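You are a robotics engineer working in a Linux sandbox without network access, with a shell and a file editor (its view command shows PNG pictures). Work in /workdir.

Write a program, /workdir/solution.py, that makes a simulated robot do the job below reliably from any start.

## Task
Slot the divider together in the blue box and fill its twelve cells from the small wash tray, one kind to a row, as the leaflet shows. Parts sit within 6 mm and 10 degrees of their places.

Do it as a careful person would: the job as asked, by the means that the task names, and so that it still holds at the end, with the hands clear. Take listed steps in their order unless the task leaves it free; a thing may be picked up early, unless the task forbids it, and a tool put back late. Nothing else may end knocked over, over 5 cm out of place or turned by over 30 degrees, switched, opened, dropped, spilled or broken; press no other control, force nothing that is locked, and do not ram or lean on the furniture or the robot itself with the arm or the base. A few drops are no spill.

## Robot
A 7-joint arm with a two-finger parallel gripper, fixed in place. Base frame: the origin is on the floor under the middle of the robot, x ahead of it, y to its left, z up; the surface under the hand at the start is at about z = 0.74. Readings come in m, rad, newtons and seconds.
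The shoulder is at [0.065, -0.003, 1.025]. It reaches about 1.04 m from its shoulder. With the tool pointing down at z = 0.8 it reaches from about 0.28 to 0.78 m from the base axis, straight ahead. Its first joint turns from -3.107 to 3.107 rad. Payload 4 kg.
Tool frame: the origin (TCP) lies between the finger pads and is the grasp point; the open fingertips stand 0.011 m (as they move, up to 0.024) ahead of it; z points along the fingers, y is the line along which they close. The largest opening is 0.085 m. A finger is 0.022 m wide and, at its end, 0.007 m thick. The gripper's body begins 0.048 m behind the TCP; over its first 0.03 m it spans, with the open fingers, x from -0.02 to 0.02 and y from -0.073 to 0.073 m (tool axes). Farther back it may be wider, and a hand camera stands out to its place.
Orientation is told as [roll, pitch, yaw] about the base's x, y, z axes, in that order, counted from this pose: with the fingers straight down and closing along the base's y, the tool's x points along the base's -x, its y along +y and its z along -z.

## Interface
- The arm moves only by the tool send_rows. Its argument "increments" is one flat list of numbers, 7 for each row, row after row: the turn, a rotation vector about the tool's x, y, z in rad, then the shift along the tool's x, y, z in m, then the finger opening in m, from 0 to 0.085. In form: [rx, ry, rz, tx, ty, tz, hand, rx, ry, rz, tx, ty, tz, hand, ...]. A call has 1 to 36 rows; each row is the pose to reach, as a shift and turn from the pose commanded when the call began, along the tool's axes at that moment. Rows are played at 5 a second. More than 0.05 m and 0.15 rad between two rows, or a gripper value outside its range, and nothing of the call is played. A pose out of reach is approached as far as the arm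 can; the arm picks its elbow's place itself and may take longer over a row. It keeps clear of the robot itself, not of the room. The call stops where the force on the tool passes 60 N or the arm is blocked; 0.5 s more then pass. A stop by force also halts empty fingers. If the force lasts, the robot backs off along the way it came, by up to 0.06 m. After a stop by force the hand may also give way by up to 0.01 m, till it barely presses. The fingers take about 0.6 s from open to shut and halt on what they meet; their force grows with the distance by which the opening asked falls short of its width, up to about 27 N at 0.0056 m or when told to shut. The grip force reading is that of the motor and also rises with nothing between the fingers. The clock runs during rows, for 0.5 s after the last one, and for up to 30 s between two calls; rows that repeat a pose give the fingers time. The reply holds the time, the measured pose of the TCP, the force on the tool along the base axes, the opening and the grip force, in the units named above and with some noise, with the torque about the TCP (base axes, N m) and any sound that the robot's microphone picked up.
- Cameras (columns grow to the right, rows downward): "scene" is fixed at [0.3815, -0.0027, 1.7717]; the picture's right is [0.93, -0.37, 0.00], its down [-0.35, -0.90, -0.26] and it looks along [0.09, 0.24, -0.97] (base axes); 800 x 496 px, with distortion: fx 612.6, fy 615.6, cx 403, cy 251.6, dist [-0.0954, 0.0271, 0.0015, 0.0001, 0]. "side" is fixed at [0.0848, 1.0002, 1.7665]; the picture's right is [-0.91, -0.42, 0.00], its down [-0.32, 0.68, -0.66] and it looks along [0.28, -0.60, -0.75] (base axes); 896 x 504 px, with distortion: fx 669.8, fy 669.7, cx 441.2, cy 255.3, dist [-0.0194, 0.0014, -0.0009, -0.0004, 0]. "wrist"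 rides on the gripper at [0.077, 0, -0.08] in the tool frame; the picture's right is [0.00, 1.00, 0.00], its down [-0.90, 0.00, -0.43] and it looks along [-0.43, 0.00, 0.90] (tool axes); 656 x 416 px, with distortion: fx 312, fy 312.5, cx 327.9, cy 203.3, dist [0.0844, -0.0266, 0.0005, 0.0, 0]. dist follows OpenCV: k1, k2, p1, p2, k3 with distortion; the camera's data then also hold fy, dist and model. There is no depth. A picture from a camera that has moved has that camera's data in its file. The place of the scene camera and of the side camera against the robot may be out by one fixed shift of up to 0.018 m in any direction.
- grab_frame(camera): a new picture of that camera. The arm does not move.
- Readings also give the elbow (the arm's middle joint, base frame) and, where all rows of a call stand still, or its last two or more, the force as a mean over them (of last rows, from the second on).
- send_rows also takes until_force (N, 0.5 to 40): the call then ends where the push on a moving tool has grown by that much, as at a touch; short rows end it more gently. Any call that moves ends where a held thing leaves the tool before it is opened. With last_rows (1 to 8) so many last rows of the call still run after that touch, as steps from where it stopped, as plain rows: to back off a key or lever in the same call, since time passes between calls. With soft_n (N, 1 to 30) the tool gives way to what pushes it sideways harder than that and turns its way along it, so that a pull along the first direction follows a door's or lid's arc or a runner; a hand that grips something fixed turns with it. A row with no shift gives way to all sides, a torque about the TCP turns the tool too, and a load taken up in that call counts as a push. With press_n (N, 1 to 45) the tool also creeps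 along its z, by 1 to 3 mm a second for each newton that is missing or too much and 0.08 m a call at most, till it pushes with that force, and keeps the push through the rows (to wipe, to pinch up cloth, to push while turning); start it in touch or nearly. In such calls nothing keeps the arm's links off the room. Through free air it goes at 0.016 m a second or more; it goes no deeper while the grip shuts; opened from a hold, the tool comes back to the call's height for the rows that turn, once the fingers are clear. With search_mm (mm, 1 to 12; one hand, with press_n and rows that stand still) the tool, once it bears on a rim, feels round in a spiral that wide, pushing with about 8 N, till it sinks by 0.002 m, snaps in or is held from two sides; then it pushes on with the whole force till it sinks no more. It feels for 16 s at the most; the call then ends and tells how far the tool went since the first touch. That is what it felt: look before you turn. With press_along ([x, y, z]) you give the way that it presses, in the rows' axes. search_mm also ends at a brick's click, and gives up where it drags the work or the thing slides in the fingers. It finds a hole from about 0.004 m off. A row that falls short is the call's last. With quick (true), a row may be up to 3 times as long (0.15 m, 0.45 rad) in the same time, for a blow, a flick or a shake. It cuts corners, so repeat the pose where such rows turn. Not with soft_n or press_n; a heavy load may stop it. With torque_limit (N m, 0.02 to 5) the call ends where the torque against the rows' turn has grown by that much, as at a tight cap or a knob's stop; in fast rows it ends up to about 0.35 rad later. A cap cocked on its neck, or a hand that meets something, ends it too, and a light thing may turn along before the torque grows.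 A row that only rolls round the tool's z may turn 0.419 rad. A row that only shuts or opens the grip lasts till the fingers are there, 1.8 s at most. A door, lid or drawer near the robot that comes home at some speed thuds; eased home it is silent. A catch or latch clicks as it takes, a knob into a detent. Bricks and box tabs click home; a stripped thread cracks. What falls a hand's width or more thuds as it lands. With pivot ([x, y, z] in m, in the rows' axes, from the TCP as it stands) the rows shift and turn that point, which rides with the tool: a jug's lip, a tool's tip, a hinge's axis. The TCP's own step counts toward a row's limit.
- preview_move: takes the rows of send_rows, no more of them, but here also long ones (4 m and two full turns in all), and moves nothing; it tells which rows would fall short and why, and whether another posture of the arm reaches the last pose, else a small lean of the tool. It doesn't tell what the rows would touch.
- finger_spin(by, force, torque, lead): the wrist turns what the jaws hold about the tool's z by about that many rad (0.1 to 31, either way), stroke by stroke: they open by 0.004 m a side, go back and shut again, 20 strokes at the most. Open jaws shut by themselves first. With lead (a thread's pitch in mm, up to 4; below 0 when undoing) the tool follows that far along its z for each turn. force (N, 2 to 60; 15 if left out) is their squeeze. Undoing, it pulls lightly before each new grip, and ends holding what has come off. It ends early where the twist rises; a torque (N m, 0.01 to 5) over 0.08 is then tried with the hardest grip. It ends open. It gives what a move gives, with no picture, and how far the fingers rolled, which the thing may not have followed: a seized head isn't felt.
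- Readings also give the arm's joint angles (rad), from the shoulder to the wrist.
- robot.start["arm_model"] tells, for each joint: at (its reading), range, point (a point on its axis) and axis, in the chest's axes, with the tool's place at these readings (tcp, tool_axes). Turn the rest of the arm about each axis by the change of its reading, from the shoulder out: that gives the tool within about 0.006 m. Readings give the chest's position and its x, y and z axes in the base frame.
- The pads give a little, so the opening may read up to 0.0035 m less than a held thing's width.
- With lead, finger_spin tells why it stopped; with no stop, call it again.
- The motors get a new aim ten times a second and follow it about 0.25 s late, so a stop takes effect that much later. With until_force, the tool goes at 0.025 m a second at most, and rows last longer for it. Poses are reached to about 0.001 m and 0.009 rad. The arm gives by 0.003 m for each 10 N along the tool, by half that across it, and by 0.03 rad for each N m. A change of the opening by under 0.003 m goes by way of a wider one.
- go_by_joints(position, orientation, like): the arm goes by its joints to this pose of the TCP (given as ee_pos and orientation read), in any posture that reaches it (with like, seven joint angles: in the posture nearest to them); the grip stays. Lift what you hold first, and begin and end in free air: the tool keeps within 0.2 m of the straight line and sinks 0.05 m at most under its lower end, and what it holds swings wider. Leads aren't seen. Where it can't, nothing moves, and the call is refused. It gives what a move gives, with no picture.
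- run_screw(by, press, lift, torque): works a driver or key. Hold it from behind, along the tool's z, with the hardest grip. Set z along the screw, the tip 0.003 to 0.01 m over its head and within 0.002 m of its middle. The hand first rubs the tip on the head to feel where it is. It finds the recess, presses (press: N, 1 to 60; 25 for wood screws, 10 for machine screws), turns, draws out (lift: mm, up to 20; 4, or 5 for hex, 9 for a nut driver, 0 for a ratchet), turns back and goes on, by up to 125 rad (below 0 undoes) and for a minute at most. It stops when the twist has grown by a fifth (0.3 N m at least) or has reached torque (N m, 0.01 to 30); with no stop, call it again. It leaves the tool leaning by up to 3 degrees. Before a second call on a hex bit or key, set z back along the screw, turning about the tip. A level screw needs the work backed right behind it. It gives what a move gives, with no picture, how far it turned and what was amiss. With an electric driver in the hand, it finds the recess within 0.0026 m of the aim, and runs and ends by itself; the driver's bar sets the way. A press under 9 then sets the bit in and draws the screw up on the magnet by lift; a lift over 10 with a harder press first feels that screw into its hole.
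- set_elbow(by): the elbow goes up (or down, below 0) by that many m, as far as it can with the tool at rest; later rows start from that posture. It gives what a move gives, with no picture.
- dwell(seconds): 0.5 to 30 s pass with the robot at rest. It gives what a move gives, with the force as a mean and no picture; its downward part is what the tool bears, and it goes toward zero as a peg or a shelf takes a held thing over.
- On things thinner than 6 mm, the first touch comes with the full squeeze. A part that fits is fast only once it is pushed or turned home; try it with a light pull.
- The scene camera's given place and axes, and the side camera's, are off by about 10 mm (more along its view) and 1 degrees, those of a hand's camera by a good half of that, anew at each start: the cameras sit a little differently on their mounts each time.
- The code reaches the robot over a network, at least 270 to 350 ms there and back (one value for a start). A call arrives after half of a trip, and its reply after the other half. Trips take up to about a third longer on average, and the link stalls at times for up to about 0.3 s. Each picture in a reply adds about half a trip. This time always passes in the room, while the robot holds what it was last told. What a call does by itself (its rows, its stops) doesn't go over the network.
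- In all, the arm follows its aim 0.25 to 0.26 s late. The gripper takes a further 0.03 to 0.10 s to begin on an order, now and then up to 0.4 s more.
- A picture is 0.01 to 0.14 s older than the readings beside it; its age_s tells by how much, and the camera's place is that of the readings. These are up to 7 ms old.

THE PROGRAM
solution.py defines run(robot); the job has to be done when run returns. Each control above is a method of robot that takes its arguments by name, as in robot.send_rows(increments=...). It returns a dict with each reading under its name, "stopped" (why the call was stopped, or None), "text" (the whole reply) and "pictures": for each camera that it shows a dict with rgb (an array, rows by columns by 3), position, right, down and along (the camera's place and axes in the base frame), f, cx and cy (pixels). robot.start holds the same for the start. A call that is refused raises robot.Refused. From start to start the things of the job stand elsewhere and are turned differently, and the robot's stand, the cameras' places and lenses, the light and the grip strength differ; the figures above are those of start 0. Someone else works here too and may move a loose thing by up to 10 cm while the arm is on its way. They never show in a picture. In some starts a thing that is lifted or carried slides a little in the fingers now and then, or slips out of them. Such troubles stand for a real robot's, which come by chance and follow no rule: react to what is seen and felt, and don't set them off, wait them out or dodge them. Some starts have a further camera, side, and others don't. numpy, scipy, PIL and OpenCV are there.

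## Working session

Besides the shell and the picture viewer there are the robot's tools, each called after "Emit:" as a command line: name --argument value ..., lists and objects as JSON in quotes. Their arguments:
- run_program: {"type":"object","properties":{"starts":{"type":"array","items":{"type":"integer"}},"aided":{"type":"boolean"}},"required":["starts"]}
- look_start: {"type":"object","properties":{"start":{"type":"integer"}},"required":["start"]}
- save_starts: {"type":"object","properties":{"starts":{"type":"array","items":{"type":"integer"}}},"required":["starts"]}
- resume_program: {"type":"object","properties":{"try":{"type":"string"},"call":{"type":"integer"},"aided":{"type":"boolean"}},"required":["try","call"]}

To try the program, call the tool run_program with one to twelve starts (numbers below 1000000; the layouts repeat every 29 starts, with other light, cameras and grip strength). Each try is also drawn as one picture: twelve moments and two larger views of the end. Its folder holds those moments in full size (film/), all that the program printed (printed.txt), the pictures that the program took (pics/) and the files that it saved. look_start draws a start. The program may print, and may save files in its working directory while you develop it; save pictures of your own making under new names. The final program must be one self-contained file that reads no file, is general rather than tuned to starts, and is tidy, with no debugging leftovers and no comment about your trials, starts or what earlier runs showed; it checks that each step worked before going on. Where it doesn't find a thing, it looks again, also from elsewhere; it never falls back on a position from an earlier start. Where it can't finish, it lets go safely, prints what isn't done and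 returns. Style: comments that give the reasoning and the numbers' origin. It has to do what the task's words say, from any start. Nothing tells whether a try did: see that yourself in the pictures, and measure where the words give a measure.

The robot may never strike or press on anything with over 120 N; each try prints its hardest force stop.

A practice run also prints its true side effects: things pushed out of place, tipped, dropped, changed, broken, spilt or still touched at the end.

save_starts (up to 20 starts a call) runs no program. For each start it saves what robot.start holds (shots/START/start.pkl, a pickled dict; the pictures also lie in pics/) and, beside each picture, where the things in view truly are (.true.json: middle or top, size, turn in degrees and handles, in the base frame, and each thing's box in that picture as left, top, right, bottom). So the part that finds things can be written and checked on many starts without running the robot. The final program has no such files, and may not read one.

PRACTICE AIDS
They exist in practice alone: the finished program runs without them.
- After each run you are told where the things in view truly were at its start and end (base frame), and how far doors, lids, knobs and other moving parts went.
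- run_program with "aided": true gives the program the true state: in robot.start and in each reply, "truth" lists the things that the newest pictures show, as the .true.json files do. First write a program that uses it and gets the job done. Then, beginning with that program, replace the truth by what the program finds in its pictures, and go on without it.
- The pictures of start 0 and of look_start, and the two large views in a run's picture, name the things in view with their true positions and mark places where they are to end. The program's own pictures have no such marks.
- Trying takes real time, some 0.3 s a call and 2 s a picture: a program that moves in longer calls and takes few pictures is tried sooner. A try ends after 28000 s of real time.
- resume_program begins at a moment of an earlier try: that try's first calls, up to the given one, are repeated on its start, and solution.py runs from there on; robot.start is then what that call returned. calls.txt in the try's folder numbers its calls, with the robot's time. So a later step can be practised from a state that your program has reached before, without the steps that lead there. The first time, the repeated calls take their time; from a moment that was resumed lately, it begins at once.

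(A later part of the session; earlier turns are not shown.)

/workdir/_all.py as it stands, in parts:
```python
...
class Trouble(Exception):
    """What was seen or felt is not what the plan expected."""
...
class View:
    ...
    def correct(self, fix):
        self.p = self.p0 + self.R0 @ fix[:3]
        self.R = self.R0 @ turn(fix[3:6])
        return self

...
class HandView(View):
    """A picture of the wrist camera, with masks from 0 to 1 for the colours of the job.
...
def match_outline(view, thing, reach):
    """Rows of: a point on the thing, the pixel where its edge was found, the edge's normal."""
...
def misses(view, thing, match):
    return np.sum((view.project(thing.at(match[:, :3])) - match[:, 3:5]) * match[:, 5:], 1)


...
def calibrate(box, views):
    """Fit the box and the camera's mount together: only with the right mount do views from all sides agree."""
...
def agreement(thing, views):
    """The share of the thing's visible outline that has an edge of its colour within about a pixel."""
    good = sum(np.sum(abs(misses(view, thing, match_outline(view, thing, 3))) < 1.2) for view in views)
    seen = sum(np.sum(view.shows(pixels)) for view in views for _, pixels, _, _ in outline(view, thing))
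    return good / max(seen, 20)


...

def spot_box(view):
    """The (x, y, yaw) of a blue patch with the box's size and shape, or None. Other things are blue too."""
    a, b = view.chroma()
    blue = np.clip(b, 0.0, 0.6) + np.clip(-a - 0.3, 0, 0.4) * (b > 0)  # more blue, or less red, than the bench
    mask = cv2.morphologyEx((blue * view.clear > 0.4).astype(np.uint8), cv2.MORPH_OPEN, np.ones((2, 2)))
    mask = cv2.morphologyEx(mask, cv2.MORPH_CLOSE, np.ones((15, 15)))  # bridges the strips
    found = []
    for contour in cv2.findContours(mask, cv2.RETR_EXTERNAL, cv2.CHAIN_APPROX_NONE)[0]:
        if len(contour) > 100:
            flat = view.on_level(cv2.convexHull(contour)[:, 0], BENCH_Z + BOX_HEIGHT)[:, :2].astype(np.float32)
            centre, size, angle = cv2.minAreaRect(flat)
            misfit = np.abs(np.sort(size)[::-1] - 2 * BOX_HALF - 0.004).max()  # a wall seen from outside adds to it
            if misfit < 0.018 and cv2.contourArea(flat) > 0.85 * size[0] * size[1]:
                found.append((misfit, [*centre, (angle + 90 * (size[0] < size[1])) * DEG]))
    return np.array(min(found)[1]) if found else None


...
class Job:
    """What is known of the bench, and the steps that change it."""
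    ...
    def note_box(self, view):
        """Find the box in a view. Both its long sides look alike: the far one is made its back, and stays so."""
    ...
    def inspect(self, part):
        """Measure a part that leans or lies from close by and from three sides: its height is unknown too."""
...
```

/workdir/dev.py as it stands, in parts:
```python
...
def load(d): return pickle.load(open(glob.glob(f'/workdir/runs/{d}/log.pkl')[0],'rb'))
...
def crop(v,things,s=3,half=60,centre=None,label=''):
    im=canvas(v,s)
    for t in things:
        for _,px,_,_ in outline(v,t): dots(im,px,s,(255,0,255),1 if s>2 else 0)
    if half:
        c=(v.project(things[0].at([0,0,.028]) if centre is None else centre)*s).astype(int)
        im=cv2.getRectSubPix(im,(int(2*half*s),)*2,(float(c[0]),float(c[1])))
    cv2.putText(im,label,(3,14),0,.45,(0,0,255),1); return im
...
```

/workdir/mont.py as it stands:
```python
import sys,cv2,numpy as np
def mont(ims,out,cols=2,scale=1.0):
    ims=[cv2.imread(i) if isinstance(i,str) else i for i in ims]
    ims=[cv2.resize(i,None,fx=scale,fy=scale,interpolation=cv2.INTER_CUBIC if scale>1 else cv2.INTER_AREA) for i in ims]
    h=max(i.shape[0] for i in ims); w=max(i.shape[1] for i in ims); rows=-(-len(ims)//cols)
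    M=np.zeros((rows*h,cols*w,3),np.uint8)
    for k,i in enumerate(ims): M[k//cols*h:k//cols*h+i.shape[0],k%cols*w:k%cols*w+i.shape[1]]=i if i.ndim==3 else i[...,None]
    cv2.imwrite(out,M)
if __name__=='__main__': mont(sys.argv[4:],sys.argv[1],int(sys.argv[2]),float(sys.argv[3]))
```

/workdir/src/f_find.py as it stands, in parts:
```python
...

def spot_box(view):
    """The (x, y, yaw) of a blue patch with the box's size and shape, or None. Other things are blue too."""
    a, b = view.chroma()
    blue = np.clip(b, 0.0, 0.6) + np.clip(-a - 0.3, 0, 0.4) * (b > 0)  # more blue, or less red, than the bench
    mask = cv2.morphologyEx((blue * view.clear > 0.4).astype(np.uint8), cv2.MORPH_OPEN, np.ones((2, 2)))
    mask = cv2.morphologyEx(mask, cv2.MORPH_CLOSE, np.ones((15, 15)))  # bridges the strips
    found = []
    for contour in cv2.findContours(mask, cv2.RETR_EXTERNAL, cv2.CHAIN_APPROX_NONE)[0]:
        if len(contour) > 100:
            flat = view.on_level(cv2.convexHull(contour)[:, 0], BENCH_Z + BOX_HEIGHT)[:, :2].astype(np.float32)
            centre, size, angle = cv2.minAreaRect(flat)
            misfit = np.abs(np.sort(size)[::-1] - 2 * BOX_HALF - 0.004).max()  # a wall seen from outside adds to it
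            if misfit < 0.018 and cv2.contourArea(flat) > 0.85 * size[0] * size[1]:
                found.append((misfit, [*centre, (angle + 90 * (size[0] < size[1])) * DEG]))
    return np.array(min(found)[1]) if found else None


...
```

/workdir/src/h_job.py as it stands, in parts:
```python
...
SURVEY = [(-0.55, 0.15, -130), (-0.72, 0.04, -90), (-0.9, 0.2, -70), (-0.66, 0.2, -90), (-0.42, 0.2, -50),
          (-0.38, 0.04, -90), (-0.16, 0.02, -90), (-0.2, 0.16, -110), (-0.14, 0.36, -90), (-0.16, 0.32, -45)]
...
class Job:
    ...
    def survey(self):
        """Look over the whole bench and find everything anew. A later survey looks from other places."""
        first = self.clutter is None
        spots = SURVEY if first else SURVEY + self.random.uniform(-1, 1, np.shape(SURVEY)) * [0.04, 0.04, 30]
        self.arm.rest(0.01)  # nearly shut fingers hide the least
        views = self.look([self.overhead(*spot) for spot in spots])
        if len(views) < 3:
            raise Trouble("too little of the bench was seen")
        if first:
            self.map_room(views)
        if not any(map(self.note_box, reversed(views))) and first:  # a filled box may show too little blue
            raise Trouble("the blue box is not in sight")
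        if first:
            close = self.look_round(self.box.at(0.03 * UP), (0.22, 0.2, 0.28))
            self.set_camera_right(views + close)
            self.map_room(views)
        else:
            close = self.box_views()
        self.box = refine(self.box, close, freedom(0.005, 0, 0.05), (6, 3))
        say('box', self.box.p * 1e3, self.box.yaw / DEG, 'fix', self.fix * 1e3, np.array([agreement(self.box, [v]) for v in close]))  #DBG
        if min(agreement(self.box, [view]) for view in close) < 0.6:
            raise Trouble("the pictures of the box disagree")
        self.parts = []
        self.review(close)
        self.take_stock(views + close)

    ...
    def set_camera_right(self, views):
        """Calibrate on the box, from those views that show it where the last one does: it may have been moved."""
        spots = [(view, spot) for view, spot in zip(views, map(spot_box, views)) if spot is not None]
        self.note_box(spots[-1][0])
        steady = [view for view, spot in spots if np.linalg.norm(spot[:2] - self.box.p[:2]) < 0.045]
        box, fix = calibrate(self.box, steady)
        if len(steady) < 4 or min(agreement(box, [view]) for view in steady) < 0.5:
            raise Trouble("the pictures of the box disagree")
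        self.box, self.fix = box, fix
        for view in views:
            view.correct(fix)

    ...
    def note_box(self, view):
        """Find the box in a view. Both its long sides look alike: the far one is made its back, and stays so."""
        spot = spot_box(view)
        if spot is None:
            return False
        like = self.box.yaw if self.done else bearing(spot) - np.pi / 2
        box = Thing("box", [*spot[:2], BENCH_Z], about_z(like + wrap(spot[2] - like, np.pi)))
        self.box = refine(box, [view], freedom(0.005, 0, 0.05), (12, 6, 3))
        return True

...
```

```bash
cd /workdir && cat > t62.py <<'E'
from dev import *
import os
from PIL import Image
d=sys.argv[1]
F=sorted(glob.glob(f'runs/{d}/pics/*_wrist.png'))[1:]
def pic(f):
    j=json.load(open(f[:-4]+'.json')); j['rgb']=np.array(Image.open(f).convert('RGB')); return j
ims=[]
for k in range(4):
    V=[HandView(pic(f),np.zeros(6),0.01) for f in F[13*k:13*k+13]]
    j=Job.__new__(Job); j.done=set(); j.box=None
    spots = [(view, spot) for view, spot in zip(V, map(spot_box, V)) if spot is not None]
    j.note_box(spots[-1][0])
    steady = [view for view, spot in spots if np.linalg.norm(spot[:2] - j.box.p[:2]) < 0.045]
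    box, fix = calibrate(j.box, steady)
    v=V[6]
    print([json.load(open(f[:-4]+'.json'))['age_s'] for f in F[13*k:13*k+13]])
    ims.append(crop(v,[box],2,0)[:400,:600])
cv2.imwrite('v/t.png',np.vstack([np.hstack(ims[:2]),np.hstack(ims[2:])]))
E
./py t62.py 030_start1007; cat src/c_move.py src/b_arm.py
```

```text
[0.045, 0.045, 0.038, 0.031, 0.022, 0.049, 0.042, 0.049, 0.042, 0.04, 0.038, 0.046, 0.035]
[0.043, 0.043, 0.026, 0.036, 0.027, 0.03, 0.03, 0.041, 0.027, 0.031, 0.046, 0.034, 0.017]
[0.019, 0.049, 0.049, 0.038, 0.026, 0.039, 0.043, 0.03, 0.02, 0.044, 0.042, 0.02, 0.019]
[0.043, 0.026, 0.023, 0.033, 0.033, 0.033, 0.023, 0.021, 0.044, 0.021, 0.036, 0.021, 0.046]


# ======================================================================================================================
# Moving the arm
# ======================================================================================================================

class Arm:
    """Moves the robot through poses in the base frame and keeps its newest readings.

    Rows count from the pose last commanded, so that pose is kept as `aim`, beside the measured one (p, R).
    """

    def __init__(self, robot):
        self.robot = robot
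        self.note(robot.start)
        self.aim = (self.p, self.R)
        self.opening = float(np.clip(self.width, 0, 0.085))

    def note(self, reply):
        self.reply = reply
        self.p = np.array(reply["ee_pos"], float)
        self.R = Rotation.from_euler("xyz", reply["orientation"]).as_matrix() @ FINGERS_DOWN
        self.width = reply["gripper_width"]
        self.joints = np.array(reply["joint angles"], float)

    def play(self, poses, opening=None, **options):
        """Send the poses as rows, 36 to a call. False if the arm was stopped or fell short."""
        openings = np.broadcast_to(self.opening if opening is None else opening, len(poses))
        self.opening = openings[-1]
        for first in range(0, len(poses), 36):
            chunk = poses[first:first + 36]
            p0, R0 = self.aim
            rows = [[*turn_vector(R0.T @ R), *((p - p0) @ R0), hand] for (p, R), hand in zip(chunk, openings[first:])]
            self.note(self.robot.send_rows(increments=np.ravel(rows).tolist(), **options))
            self.aim = chunk[-1]
            say('   play', len(chunk), options or '', 't', self.reply['time_s'], 'err', (self.p - self.aim[0]) * 1e3, turn_vector(self.R @ self.aim[1].T) * 1e3, 'z', self.p[2], 'F', np.array(self.reply['ft_force']), 'w', self.width, (self.reply['stopped'] or '')[:50])  #DBG
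            if self.reply["stopped"] or np.linalg.norm(self.p - self.aim[0]) > 0.008:
                self.aim = (self.p, self.R)
                return False
        return True

    def move(self, poses, opening=None):
        """Go through free air. The last pose is repeated, as the arm follows its aim 0.25 s late."""
        arrived = self.play(poses + poses[-1:], opening)
        if not self.reply["stopped"] and 0.004 < np.linalg.norm(self.p - poses[-1][0]) < 0.02:
            self.aim = (self.p, self.aim[1])  # the arm's small errors have added up: make them good
            arrived = self.play(between(self.aim, poses[-1]))
        if not arrived:
            raise Trouble(self.reply["stopped"] or "the arm fell short of a pose")

    def way_up(self, height):
        return between(self.aim, raised(self.aim, height), 0.02)

    def rise(self, height):
        self.move(self.way_up(height))

    def creep(self, pose, force=4.0, step=0.005):
        """Go slowly and stop at a touch; 4 N is well above the sensor's noise. True if nothing was met."""
        return self.play(between(self.aim, pose, step), until_force=force)

    def settle(self, pose):
        """Creep to the pose, then make up for the millimetre or so by which the arm misses its aim."""
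        if not self.creep(pose):
            return False
        for _ in range(2):
            if np.linalg.norm(self.p - pose[0]) > 0.0008:
                self.aim = (self.p, self.aim[1])
                self.creep(pose)
        return True

    def rest(self, opening=None, sink=0.0):
        """Stand still for four rows, which gives the fingers their 0.6 s. Returns the force and the moment."""
        self.play([raised(self.aim, -sink)] * 4, opening)
        return np.array(self.reply.get("mean force", self.reply["ft_force"])), np.array(self.reply["moment"])

    def tidy_elbow(self):
        """The arm picks its elbow's place itself, while the plans count on an elbow that is up."""
        for _ in range(2):
            if np.linalg.norm(self.reply["elbow"] - elbow_place(self.p, self.R)) > 0.07:
                with contextlib.suppress(self.robot.Refused):
                    self.note(self.robot.set_elbow(by=0.15))

    def is_tangled(self):
        """Has the arm left the modelled postures, by a flipped wrist or an upper arm rolled past a quarter turn?"""
        return self.joints[5] < 0 or abs(self.joints[2]) > 1.6

    def by_joints(self, p, R):
        angles = Rotation.from_matrix(R @ FINGERS_DOWN).as_euler("xyz")
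        self.note(self.robot.go_by_joints(position=p.tolist(), orientation=angles.tolist(),
                                          like=posture(p, R)[0].tolist()))
        self.aim = (p, R)


# ======================================================================================================================
# A model of the arm and the hand
# ======================================================================================================================

# Where the first two joint axes meet, and the lengths on to elbow, wrist and TCP, as in the robot's arm_model.
SHOULDER = np.array([0.06, 0.0, 1.025])
UPPER_ARM, FOREARM, HAND_LENGTH = 0.4208, 0.3143, 0.3095
# The wrist camera's place and its right, down and along (columns) in the tool frame, from the robot's data.
CAMERA_AT = np.array([0.077, 0.0, -0.08])
CAMERA_AXES = np.array([[0.0, -0.9028, -0.4301], [1.0, 0.0, 0.0], [0.0, -0.4301, 0.9028]])
FINGER_HALF, FINGER_THICK = 0.011, 0.007  # a fingertip is 22 mm wide and 7 mm thick


def tool_axes(yaw, tilt=(0.0, 0.0, 0.0)):
    return about_z(yaw) @ turn(tilt) @ FINGERS_DOWN


def yaw_and_tilt(R):
    """The inverse of tool_axes."""
    axis = np.cross(-UP, R[:, 2])
    size = np.linalg.norm(axis)
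    tilt = axis * np.arctan2(size, -R[2, 2]) / max(size, 1e-12)
    yaw = bearing((turn(-tilt) @ R @ FINGERS_DOWN)[:, 0])
    return yaw, about_z(-yaw) @ tilt


def posture(p, R):
    """The joint angles for a pose with the elbow up (third joint at 0), and the span from shoulder to wrist."""
    wrist = p - HAND_LENGTH * R[:, 2] - SHOULDER
    span = np.linalg.norm(wrist)
    d = np.clip(span, 0.12, UPPER_ARM + FOREARM - 1e-4)
    q1 = bearing(wrist)
    q4 = np.pi - np.arccos((UPPER_ARM**2 + FOREARM**2 - d * d) / (2 * UPPER_ARM * FOREARM))
    q2 = np.arccos(wrist[2] / span) - np.arccos((UPPER_ARM**2 + d * d - FOREARM**2) / (2 * UPPER_ARM * d))
    c, s = np.cos(q2 + q4), np.sin(q2 + q4)
    hand = (about_z(q1) @ np.array([[c, 0, s], [0, 1, 0], [-s, 0, c]])).T @ R
    q5 = -bearing(hand[:, 2])
    q6 = np.arccos(np.clip(hand[2, 2], -1, 1))
    q7 = wrap(np.pi - np.arctan2(hand[2, 1], -hand[2, 0]))
    return np.array([q1, q2, 0.0, q4, q5, q6, q7]), span


def pose_of(q):
    """The inverse of posture."""
    upper, fore = (about_z(q[0]) @ turn([0, bend, 0]) for bend in (q[1], q[1] + q[3]))
    R = fore @ about_z(-q[4]) @ turn([0, q[5], 0]) @ about_z(np.pi - q[6])
    return SHOULDER + UPPER_ARM * upper[:, 2] + FOREARM * fore[:, 2] + HAND_LENGTH * R[:, 2], R


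def elbow_place(p, R):
    q, _ = posture(p, R)
    return SHOULDER + UPPER_ARM * (np.sin(q[1]) * heading(q[0]) + np.cos(q[1]) * UP)


def reachable(p, R, slack=0.0):
    """Is the pose clear of a straight arm (span 0.735), a straight wrist and the ends of the joints' ranges?"""
    q, span = posture(p, R)
    return (span < 0.727 + 0.02 * slack and q[3] < 2.42 + 0.3 * slack and abs(q[4]) < 2.0 + slack
            and 0.3 - slack / 2 < q[5] < 1.9 + slack / 2 and abs(q[6]) < 2.4 + slack)


def within_reach(p, R):
    """At the very end of the reach, lean the tool outward by up to 3 degrees: that draws the wrist in."""
    q, span = posture(p, R)
    lean = np.clip((span - 0.726) / HAND_LENGTH * 1.1, 0, 3 * DEG)
    return p, turn(lean * heading(q[0] - np.pi / 2)) @ R


def raised(pose, height):
    return within_reach(pose[0] + height * UP, pose[1])


def backed_off(pose, distance):
    """Go up as steeply as can be done in the plane of the pads, so that open fingers do not brush the part."""
    p, R = pose
    return within_reach(p + distance * unit(UP - R[2, 1] * R[:, 1]), R)


def eye_pose(target, distance, direction, yaw):
    """The pose in which the wrist camera looks at the target in this direction."""
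    R = tool_axes(yaw)
    along = R @ CAMERA_AXES[:, 2]
    axis = np.cross(along, direction)
    size = np.linalg.norm(axis)
    R = turn(axis * np.arctan2(size, along @ direction) / max(size, 1e-9)) @ R
    return target - distance * direction - R @ CAMERA_AT, R


def between(start, end, step=0.04, swing=0.13):
    """Poses along a straight line, in steps under a row's limits of 0.05 m and 0.15 rad.

    The hand turns the way round that keeps the last joint in its range, which need not be the shorter way.
    """
    (p0, R0), (p1, R1) = start, end
    (yaw0, tilt0), (yaw1, tilt1) = yaw_and_tilt(R0), yaw_and_tilt(R1)
    easy0, easy1 = (bearing(p - SHOULDER) - np.pi for p in (p0, p1))  # the yaws with the last joint at 0
    by = wrap(yaw1 - easy1) + easy1 - wrap(yaw0 - easy0) - easy0
    if abs(wrap(by)) < 0.05:
        by = wrap(by)
    n = int(max(np.linalg.norm(p1 - p0) / step, (abs(by) + np.linalg.norm(tilt1 - tilt0)) / swing)) + 1
    return [(p0 + (p1 - p0) * t, tool_axes(yaw0 + by * t, tilt0 + (tilt1 - tilt0) * t))
            for t in np.arange(1, n + 1) / n]


def swing_between(start, end):
    """Poses along an even change of all joints; each joint's lever to the TCP (m) sets the number of steps."""
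    q0, q1 = posture(*start)[0], posture(*end)[0]
    n = int(abs(q1 - q0) @ [0.9, 0.9, 0, 0.6, 0.3, 0.3, 0.3] / 0.04) + 1
    return [pose_of(q) for q in np.linspace(q0, q1, n + 1)[1:-1]] + [end]


def tip_ahead(opening):
    """How far the tips stand ahead of the TCP: swinging on 57 mm links, 11 mm when open and 24 mm when shut."""
    return 0.024 - 0.94 * (0.057 - np.sqrt(0.057**2 - (opening / 2 - 0.005) ** 2))


@functools.lru_cache(None)
def finger_points(opening):
    """Points on both fingers in the tool frame. They thicken from the tips towards their links."""
    back = np.r_[0:0.04:0.005, 0.04:0.071:0.01]
    thick = np.interp(back, [0, 0.02, 0.037, 0.05, 0.07], [FINGER_THICK, 0.009, 0.016, 0.03, 0.045])
    wide = np.where(back < 0.045, FINGER_HALF, 0.02)
    z = tip_ahead(opening) - back
    return np.vstack([np.c_[wide * x, side * np.minimum(opening / 2 + thick * y, 0.073), z]
                      for side in (-1, 1) for x in np.linspace(-1, 1, 6) for y in (0, 0.5, 1)])


def shell(low, high, step=0.012):
    """Points on the faces of a block."""
    axes = [np.linspace(a, b, int(np.ceil((b - a) / step)) + 1) for a, b in zip(low, high)]
    grid = np.array(list(itertools.product(*axes)))
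    return grid[(np.isclose(grid, low) | np.isclose(grid, high)).any(1)]


# The hand behind the fingers, in the tool frame: from the robot's data, and farther back from its pictures.
HAND_BODY = np.vstack([
    shell([-0.02, -0.07, -0.10], [0.02, 0.07, -0.048]),  # palm and links
    shell([-0.04, -0.04, -0.15], [0.04, 0.04, -0.078], 0.02),  # housing
    shell([-0.07, -0.027, -0.128], [-0.04, 0.027, -0.075], 0.018),  # what stands out opposite the camera
    shell([0.058, -0.022, -0.12], [0.105, 0.022, -0.07], 0.016),  # camera
    shell([0.04, -0.047, -0.19], [0.092, 0.047, -0.138], 0.026)])  # what stands out above the camera


def body_gap(solids, p, R):
    """The gap to the hand's body and to the arm, whose links are taken as tubes of 6 cm radius."""
    wrist, elbow = p - HAND_LENGTH * R[:, 2], elbow_place(p, R)
    links = np.linspace([p - 0.17 * R[:, 2], wrist, elbow], [wrist, elbow, SHOULDER], 7).reshape(-1, 3)
    return min(gap_to(solids, HAND_BODY @ R.T + p), gap_to(solids, links, 0.06))


def finger_gap(solids, p, R, opening):
    return gap_to(solids, finger_points(opening) @ R.T + p)
```

View /workdir/v/t.png

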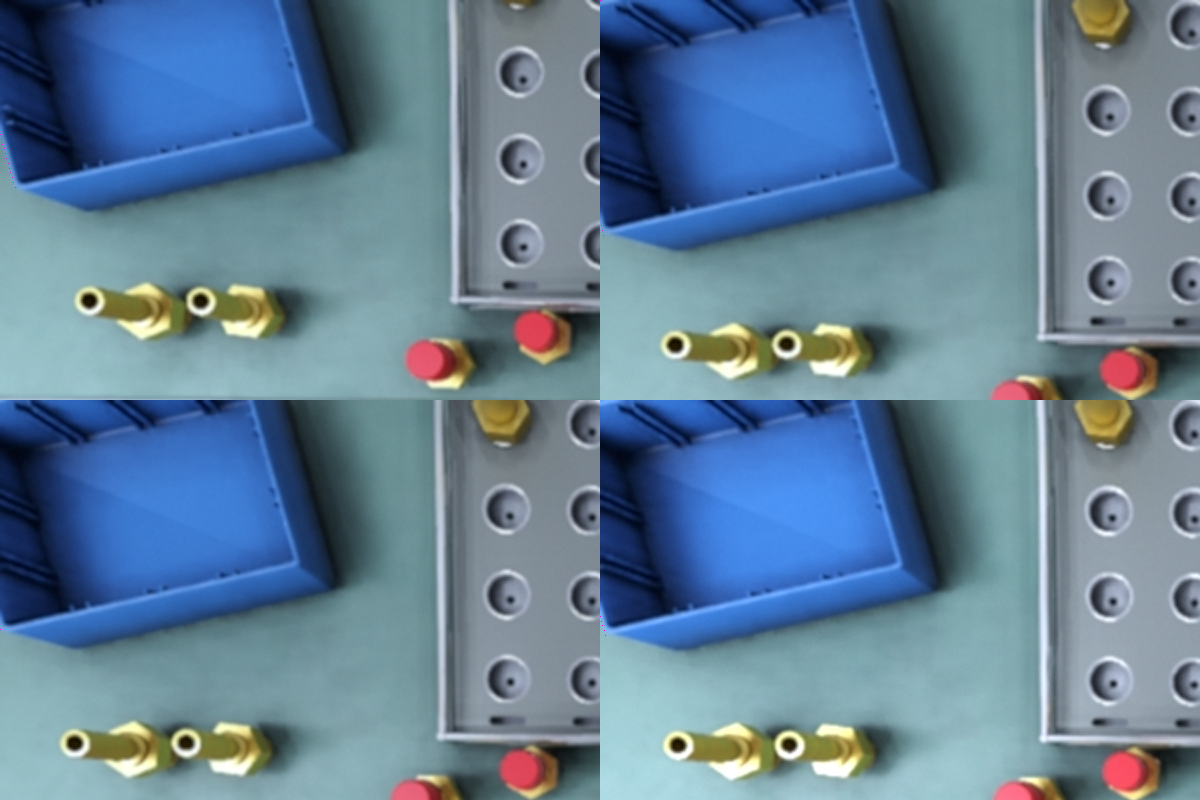

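```bash
cd /workdir && nproc && ls runs | awk -F_ '{print $1}' | uniq -c | tr '\n' ';' && cat > t63.py <<'E'
from dev import *
import os, inspect
from PIL import Image
from multiprocessing import Pool
def pic(f):
    j=json.load(open(f[:-4]+'.json')); j['rgb']=np.array(Image.open(f).convert('RGB')); return j
src=inspect.getsource(spot_box).replace('def spot_box','def spot2').replace("if len(contour) > 100:","if len(contour) > 100 and (contour > 0).all() and (contour < [view.width - 1, view.height - 1]).all():")
exec(src)
def one(d):
    F=sorted(glob.glob(f'{d}/pics/*_wrist.png'))[1:14]
    if len(F)<13: return
    V=[HandView(pic(f),np.zeros(6),0.01) for f in F]
    if sum(v.p0[2]>1.1 for v in V)<9 or V[-2].p0[2]>1.1: return
    out=[]
    for f in (spot_box,spot2):
        for v in V: v.correct(np.zeros(6))
        j=Job.__new__(Job); j.done=set(); j.box=None
        spots = [(view, spot) for view, spot in zip(V, map(f, V)) if spot is not None]
        j.note_box(spots[-1][0])
        steady = [view for view, spot in spots if np.linalg.norm(spot[:2] - j.box.p[:2]) < 0.045]
        box, fix = calibrate(j.box, steady)
        out.append((box,fix,len(spots),[V.index(v) for v in steady],min(agreement(box,[v]) for v in steady)))
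    a,b=out
    return f"{d[5:]:15s} old {a[2]}/{len(a[3])} {a[4]:.2f} new {b[2]}/{len(b[3])} {b[4]:.2f} dbox {(a[0].p-b[0].p)[:2]*1e3} dfix {(a[1]-b[1])*1e3} {b[3]}"
D=[d for d in sorted(glob.glob('runs/0*')) if int(d[5:8])>=24]
with Pool(4) as p:
    for r in p.imap(one,D):
        if r: print(r)
E
./py t63.py
```

```text
2
      1 003;      4 004;      2 005;      6 006;      8 007;      8 008;      1 009;      1 010;      1 011;      4 012;      3 013;      6 014;      8 015;      3 016;      1 017;      1 018;      1 019;      1 020;      1 021;      4 022;      7 023;      4 024;      1 025;      6 026;      4 027;      1 028;      1 029;      6 030;024_start21     old 8/8 0.96 new 6/6 0.96 dbox [ 0.01 -0.01] dfix [ 0.04  0.19 -0.02  0.84 -0.18  0.98] [0, 3, 4, 10, 11, 12]
024_start27     old 7/7 0.63 new 5/5 0.63 dbox [-0.04  0.03] dfix [ 0.06  0.46 -0.02  2.14 -0.31 -0.24] [3, 4, 10, 11, 12]
024_start28     old 10/10 0.94 new 6/6 0.95 dbox [ 0.02 -0.01] dfix [ 0.04  0.1   0.17  0.32 -0.1  -0.52] [0, 3, 4, 10, 11, 12]
024_start9      old 10/10 0.00 new 7/7 0.95 dbox [0. 0.] dfix [-0.01 -0.02  0.01 -0.06  0.05  0.09] [0, 3, 4, 7, 10, 11, 12]
025_start21     old 6/6 0.91 new 3/3 0.99 dbox [-0.66  0.18] dfix [ -0.05  -7.03  -3.12 -18.64  -2.54   1.14] [2, 3, 4]
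026_start13     old 8/8 0.90 new 6/6 0.92 dbox [-0.    0.03] dfix [ 0.02  0.07 -0.01  0.12 -0.12 -0.6 ] [3, 4, 7, 10, 11, 12]
026_start16     old 9/9 0.94 new 5/5 0.96 dbox [-0.04  0.05] dfix [-0.05 -0.16  0.06 -0.86  0.2  -1.46] [3, 4, 10, 11, 12]
026_start18     old 9/9 0.91 new 6/6 0.94 dbox [ 0.01 -0.01] dfix [ 0.05 -0.15  0.03 -0.66 -0.19 -0.  ] [3, 4, 7, 10, 11, 12]
026_start20     old 9/9 0.97 new 7/7 0.97 dbox [0.01 0.03] dfix [ 0.05  0.3   0.02  0.8  -0.17 -0.77] [0, 3, 4, 7, 10, 11, 12]
026_start27     old 7/7 0.91 new 5/5 0.88 dbox [-0.01  0.  ] dfix [ 0.12  0.43  0.01  1.98 -0.53  0.98] [3, 4, 10, 11, 12]
026_start9      old 10/10 0.00 new 7/7 0.95 dbox [0. 0.] dfix [ 0.   -0.05  0.03 -0.18 -0.01  0.07] [0, 3, 4, 7, 10, 11, 12]
027_start31     old 10/10 0.95 new 6/6 0.95 dbox [ 0.07 -0.01] dfix [0.02 0.42 0.07 1.13 0.03 0.39] [3, 4, 7, 10, 11, 12]
027_start39     old 8/8 0.90 new 8/8 0.90 dbox [0. 0.] dfix [0. 0. 0. 0. 0. 0.] [0, 1, 3, 4, 5, 10, 11, 12]
027_start44     old 9/9 0.93 new 7/7 0.93 dbox [-0.    0.02] dfix [-0.07 -0.05 -0.01 -0.21  0.25  0.35] [0, 3, 4, 7, 10, 11, 12]
027_start53     old 8/8 0.79 new 6/6 0.63 dbox [ 0.05 -0.02] dfix [-0.12  0.22 -0.12  0.97  0.4  -0.13] [0, 3, 4, 10, 11, 12]
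028_start31     old 9/8 0.96 new 5/4 0.94 dbox [0.27 0.29] dfix [-0.77 -0.39 -0.33 -0.42  1.94  3.5 ] [3, 6, 10, 12]
029_start31     old 9/8 0.95 new 5/4 0.96 dbox [0.49 0.15] dfix [-0.43 -0.56 -0.36 -0.91  1.41  4.31] [3, 6, 10, 12]
030_start1001   old 9/9 0.95 new 7/7 0.96 dbox [0.   0.01] dfix [-0.04 -0.04 -0.02 -0.2   0.14  0.44] [0, 3, 4, 7, 10, 11, 12]
030_start1004   old 9/9 0.89 new 7/7 0.89 dbox [-0.01  0.03] dfix [-0.03  0.06 -0.01  0.19  0.1   0.27] [3, 4, 7, 9, 10, 11, 12]
030_start1007   old 12/12 0.40 new 6/6 0.96 dbox [-0.04  0.12] dfix [0.02 0.57 0.41 1.43 0.22 0.17] [0, 3, 4, 10, 11, 12]
030_start1010   old 7/7 0.93 new 4/4 0.93 dbox [0.3  0.11] dfix [ 0.07  0.12 -0.24  0.75  0.08 -1.53] [0, 3, 4, 12]
030_start1013   old 8/8 0.95 new 5/5 0.96 dbox [-0.04  0.11] dfix [-0.18  0.27  0.11  0.63  0.58 -1.44] [3, 4, 10, 11, 12]
030_start1016   old 10/10 0.00 new 9/9 0.95 dbox [-0.  0.] dfix [ 0.    0.    0.    0.01 -0.    0.  ] [0, 1, 3, 4, 5, 7, 10, 11, 12]
```

```bash
cd /workdir && cat ed.py && cat > e5.py <<'E'
from ed import *
F='/workdir/src/f_find.py'; H='/workdir/src/h_job.py'
def r(p,a,b):
    s=open(p).read(); assert s.count(a)==1,(s.count(a),a); open(p,'w').write(s.replace(a,b))
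r(F,'''def spot_box(view):
    """The (x, y, yaw) of a blue patch with the box's size and shape, or None. Other things are blue too."""
''','''def spot_box(view, last_seen):
    """The (x, y, yaw) of a blue patch with the box's size and shape, or None.

    Larger things are blue too, and the picture's edge may cut them to that size. So a cut patch only counts within
    12 cm of the box as it was last seen, which is a little more than others may move it.
    """
''')
r(F,'''            if misfit < 0.018 and cv2.contourArea(flat) > 0.85 * size[0] * size[1]:
''','''            whole = (contour > 0).all() and (contour + 1 < [view.width, view.height]).all()
            near = last_seen and np.linalg.norm(centre - last_seen.p[:2]) < 0.12
            if (whole or near) and misfit < 0.018 and cv2.contourArea(flat) > 0.85 * size[0] * size[1]:
''')
r(H,'''        spot = spot_box(view)
''','''        spot = spot_box(view, self.box)
''')
r(H,'''        spots = SURVEY if first else SURVEY + self.random.uniform(-1, 1, np.shape(SURVEY)) * [0.04, 0.04, 30]
''','''        spots = SURVEY
        if self.effort or not first:
            spots = SURVEY + self.random.uniform(-1, 1, np.shape(SURVEY)) * [0.04, 0.04, 30]
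''')
r(H,'''        spots = [(view, spot) for view, spot in zip(views, map(spot_box, views)) if spot is not None]
        self.note_box(spots[-1][0])
        steady = [view for view, spot in spots if np.linalg.norm(spot[:2] - self.box.p[:2]) < 0.045]
        box, fix = calibrate(self.box, steady)
        if len(steady) < 4 or min(agreement(box, [view]) for view in steady) < 0.5:
            raise Trouble("the pictures of the box disagree")
''','''        any(map(self.note_box, reversed(views)))
        spots = {view: spot_box(view, self.box) for view in views}
        steady = [view for view, spot in spots.items()
                  if spot is not None and np.linalg.norm(spot[:2] - self.box.p[:2]) < 0.045]
        if len(steady) < 4:
            raise Trouble("too few pictures show the box in one place")
        box, fix = calibrate(self.box, steady)
        # A view that cuts the box off may show none of its rim, so a quarter of the views need not agree.
        if sum(agreement(box, [view]) > 0.6 for view in steady) < max(4, 0.75 * len(steady)):
            raise Trouble("the pictures of the box disagree")
''')
E
./py e5.py && grep -n "spot_box" *.py src/*.py | grep -v "^_all\|^solution\|^t[0-9]" ; cat > t64.py <<'E'
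from dev import *
import os
from PIL import Image
from multiprocessing import Pool
def pic(f):
    j=json.load(open(f[:-4]+'.json')); j['rgb']=np.array(Image.open(f).convert('RGB')); return j
def one(a):
    d,k=a
    F=sorted(glob.glob(f'{d}/pics/*_wrist.png'))[1+13*k:14+13*k]
    if len(F)<13: return
    V=[HandView(pic(f),np.zeros(6),0.01) for f in F]
    if sum(v.p0[2]>1.1 for v in V)<9 or V[-2].p0[2]>1.1: return
    j=Job.__new__(Job); j.done=set(); j.box=None
    whole=[i for i,v in enumerate(V[:10]) if spot_box(v,None) is not None]
    ok=any(map(j.note_box,reversed(V[:10]))); b0=j.box
    try: j.set_camera_right(V); r='ok'
    except Trouble as t: r=str(t); j.fix=np.zeros(6)
    return f"{d[5:]:15s} {k} whole {whole} {r} d0 {(b0.p-j.box.p)[:2]*1e3} min close {min(agreement(j.box,[v]) for v in V[10:]):.2f}"
D=[(d,0) for d in sorted(glob.glob('runs/0*')) if int(d[5:8])>=12]+[('runs/030_start1007',k) for k in range(1,9)]
with Pool(2) as p:
    for r in p.imap(one,D):
        if r: print(r)
E
./py t64.py
```

```text
def sub(f,a,b,new):
    s=open(f).read(); i=s.index(a); j=s.index(b,i) if b else len(s); open(f,'w').write(s[:i]+new+s[j:])
def rep(f,a,b):
    s=open(f).read(); assert a in s,(f,a); open(f,'w').write(s.replace(a,b))
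A,B,C,D,E,F,G,H=['/workdir/src/'+n+'.py' for n in 'a_geom b_arm c_move d_edges e_things f_find g_plan h_job'.split()]
e1.py:38:sub(H,'''        spotted = [spot for spot in map''','''        say('box',''','''        spotted = [spot for spot in map(spot_box, views) if spot is not None]
e1.py:63:        spots = [(view, spot) for view in views for spot in [spot_box(view)] if spot is not None]
e2.py:108:        spot = spot_box(view)
e5.py:5:r(F,'''def spot_box(view):
e5.py:7:''','''def spot_box(view, last_seen):
e5.py:19:r(H,'''        spot = spot_box(view)
e5.py:20:''','''        spot = spot_box(view, self.box)
e5.py:27:r(H,'''        spots = [(view, spot) for view, spot in zip(views, map(spot_box, views)) if spot is not None]
e5.py:34:        spots = {view: spot_box(view, self.box) for view in views}
src/f_find.py:84:def spot_box(view, last_seen):
src/h_job.py:164:        spots = {view: spot_box(view, self.box) for view in views}
src/h_job.py:193:        spot = spot_box(view, self.box)
012_start1      0 whole [0, 1, 3, 4, 5] ok d0 [ 1.09 -0.33] min close 0.94
012_start17     0 whole [0, 3, 4] ok d0 [-6.93 12.6 ] min close 0.88
012_start46     0 whole [0, 3, 4] ok d0 [-0.32  3.44] min close 0.96
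012_start5      0 whole [0, 1, 3, 4, 5] ok d0 [-2.97 -3.33] min close 0.92
013_start17     0 whole [0, 3, 4] ok d0 [-6.71 12.47] min close 0.86
013_start3      0 whole [0, 3, 4] ok d0 [ 4.56 -2.5 ] min close 0.91
013_start8      0 whole [3, 4, 7, 8, 9] ok d0 [11.66  1.62] min close 0.92
014_start1      0 whole [0, 1, 3, 4, 5] ok d0 [ 1.15 -0.23] min close 0.95
014_start17     0 whole [0, 3, 4] ok d0 [-7.11 12.3 ] min close 0.87
014_start2      0 whole [3, 4, 7] ok d0 [5.09 9.19] min close 0.75
014_start4      0 whole [0, 1, 3, 4] ok d0 [-5.93  0.29] min close 0.95
014_start6      0 whole [4, 7, 8, 9] ok d0 [-4.61  1.18] min close 0.91
014_start7      0 whole [3, 4, 7] ok d0 [-3.71  7.31] min close 0.93
015_start1      0 whole [0, 1, 3, 4, 5] ok d0 [ 1.12 -0.35] min close 0.96
015_start10     0 whole [0, 3, 4] ok d0 [-2.82  5.29] min close 0.95
015_start11     0 whole [3, 4, 7] ok d0 [  8.23 -10.61] min close 0.93
015_start12     0 whole [3, 4, 7] ok d0 [ 2.2  -7.61] min close 0.93
015_start13     0 whole [3, 4, 7] ok d0 [ 1.3  -3.32] min close 0.91
015_start14     0 whole [0, 3, 4, 7] ok d0 [  4.78 -11.98] min close 0.92
015_start15     0 whole [3, 4] ok d0 [-3.04  4.59] min close 0.91
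015_start9      0 whole [0, 3, 4, 7] ok d0 [-12.24   5.51] min close 0.95
016_start16     0 whole [3, 4] ok d0 [-2.53 -3.34] min close 0.96
016_start18     0 whole [3, 4, 7] ok d0 [0.61 2.84] min close 0.94
016_start9      0 whole [0, 3, 4, 7] ok d0 [-12.24   5.31] min close 0.94
022_start16     0 whole [3, 4] ok d0 [-2.4 -3.1] min close 0.96
022_start18     0 whole [3, 4, 7] ok d0 [0.13 3.06] min close 0.94
022_start19     0 whole [3, 4, 7] ok d0 [-0.67 -5.56] min close 0.97
022_start20     0 whole [0, 3, 4, 7] ok d0 [ 2.97 -8.2 ] min close 0.97
023_start19     0 whole [3, 4] ok d0 [ 2.09 -2.42] min close 0.96
023_start21     0 whole [0, 3, 4] ok d0 [-1.65 -4.85] min close 0.96
023_start22     0 whole [0, 1, 3, 4, 5] ok d0 [-9.27 -0.52] min close 0.84
023_start23     0 whole [3, 4] ok d0 [-5.3  -1.44] min close 0.95
023_start24     0 whole [0, 3, 4] ok d0 [11.55  0.65] min close 0.88
023_start25     0 whole [0, 3, 4] ok d0 [-4.14  1.65] min close 0.93
023_start26     0 whole [0, 3, 4] ok d0 [-4.93  0.88] min close 0.96
024_start21     0 whole [0, 3, 4] ok d0 [-1.74 -4.85] min close 0.96
024_start27     0 whole [3, 4] ok d0 [5.23 1.91] min close 0.63
024_start28     0 whole [0, 3, 4] ok d0 [-1.81 -3.94] min close 0.94
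024_start9      0 whole [0, 3, 4, 7] ok d0 [-12.41   5.44] min close 0.94
025_start21     0 whole [2, 3, 4] ok d0 [-3.39 -2.93] min close 0.84
026_start13     0 whole [3, 4, 7] ok d0 [ 1.27 -3.04] min close 0.90
026_start16     0 whole [3, 4] ok d0 [-2.87 -3.04] min close 0.96
026_start18     0 whole [3, 4, 7] ok d0 [0.28 2.78] min close 0.94
026_start20     0 whole [0, 3, 4, 7] ok d0 [ 3.86 -7.46] min close 0.97
026_start27     0 whole [3, 4] ok d0 [5.24 1.83] min close 0.91
026_start9      0 whole [0, 3, 4, 7] ok d0 [-12.27   5.48] min close 0.95
027_start31     0 whole [3, 4, 7] ok d0 [-3.96  3.48] min close 0.95
027_start39     0 whole [0, 1, 3, 4, 5] ok d0 [ 5.94 -7.38] min close 0.90
027_start44     0 whole [0, 3, 4, 7] ok d0 [ 8.14 -4.84] min close 0.93
027_start53     0 whole [0, 3, 4] ok d0 [5.01 4.13] min close 0.83
028_start31     0 whole [2, 3, 6] ok d0 [-3.4   3.04] min close 0.97
029_start31     0 whole [2, 3, 6] ok d0 [-3.49  3.13] min close 0.96
030_start1001   0 whole [0, 3, 4, 7] ok d0 [-1.48  2.36] min close 0.96
030_start1004   0 whole [3, 4, 7, 9] ok d0 [9.78 8.33] min close 0.89
030_start1007   0 whole [0, 3, 4] ok d0 [-1.52  2.09] min close 0.95
030_start1010   0 whole [0, 3, 4] ok d0 [-0.94  2.43] min close 0.93
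030_start1013   0 whole [3, 4] ok d0 [ -5.73 -10.11] min close 0.96
030_start1016   0 whole [0, 1, 3, 4, 5, 7] ok d0 [5.88 3.55] min close 0.95
030_start1007   1 whole [0, 1, 3, 4] ok d0 [-0.98  2.88] min close 0.94
030_start1007   2 whole [0, 3, 4] ok d0 [-1.1   2.64] min close 0.90
030_start1007   3 whole [0, 3, 4] ok d0 [-0.99  2.6 ] min close 0.94
030_start1007   4 whole [0, 3, 4] ok d0 [-1.31  2.91] min close 0.90
030_start1007   5 whole [0, 1, 3, 4] ok d0 [-1.39  3.02] min close 0.96
030_start1007   6 whole [0, 1, 3, 4] ok d0 [-1.17  2.71] min close 0.94
030_start1007   7 whole [0, 3, 4] ok d0 [-1.    2.75] min close 0.95
030_start1007   8 whole [0, 3, 4] ok d0 [-1.16  2.66] min close 0.95
```

```bash
cd /workdir && cat > t65.py <<'E'
from dev import *
import os
from PIL import Image
def pic(f):
    j=json.load(open(f[:-4]+'.json')); j['rgb']=np.array(Image.open(f).convert('RGB')); return j
rows=[]
for d in ['024_start27','014_start2','027_start53']:
    F=sorted(glob.glob(f'runs/{d}/pics/*_wrist.png'))[1:14]
    V=[HandView(pic(f),np.zeros(6),0.01) for f in F]
    j=Job.__new__(Job); j.done=set(); j.box=None
    any(map(j.note_box,reversed(V[:10]))); j.set_camera_right(V)
    print([pic(f)['age_s'] for f in F], [os.path.basename(f)[:3] for f in F])
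    rows.append(np.hstack([crop(v,[j.box],1.5,200,label='%.2f'%agreement(j.box,[v])) for v in V[10:]]))
    for v in V[10:]:
        m=match_outline(v,j.box,3); e=misses(v,j.box,m); print(d,len(m),np.percentile(e,[5,25,50,75,95]))
cv2.imwrite('v/t.png',np.vstack(rows))
E
./py t65.py; sed -n 25,40p runs/024_start27/calls.txt
```

```text
[0.016, 0.027, 0.02, 0.03, 0.042, 0.041, 0.013, 0.031, 0.038, 0.017, 0.037, 0.018, 0.029] ['007', '010', '012', '015', '019', '024', '026', '029', '031', '034', '038', '041', '045']
024_start27 149 [-0.21 -0.01  0.06  0.14  0.31]
024_start27 160 [-1.04 -0.19  0.08  2.4   2.65]
024_start27 179 [-0.22 -0.13 -0.07 -0.    0.29]
[0.033, 0.049, 0.035, 0.041, 0.041, 0.02, 0.036, 0.051, 0.05, 0.027, 0.037, 0.041, 0.046] ['007', '010', '013', '015', '019', '021', '024', '026', '029', '031', '035', '038', '040']
014_start2 168 [-0.22 -0.08  0.07  0.17  0.35]
014_start2 160 [-0.39 -0.05  0.2   1.18  1.58]
014_start2 166 [-0.54 -0.22 -0.13 -0.05  0.06]
[0.113, 0.113, 0.136, 0.112, 0.122, 0.142, 0.128, 0.128, 0.112, 0.142, 0.133, 0.138, 0.136] ['009', '012', '014', '017', '021', '023', '026', '028', '031', '033', '036', '038', '041']
027_start53 249 [-0.18 -0.06  0.01  0.1   0.52]
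027_start53 152 [-0.24  0.03  0.16  1.13  1.3 ]
027_start53 160 [-0.44 -0.15 -0.07 -0.01  0.12]
25 47.4 s grab_frame
26 49.2 s send_rows
27 49.6 s grab_frame
28 55.2 s send_rows
29 56.9 s set_elbow
30 57.2 s grab_frame
31 61.4 s send_rows
32 61.8 s grab_frame
33 65.8 s send_rows
34 67.9 s set_elbow
35 68.4 s grab_frame
36 80.8 s send_rows
37 81.2 s grab_frame
38 83.9 s send_rows
39 84.3 s grab_frame
40 86.5 s send_rows
```

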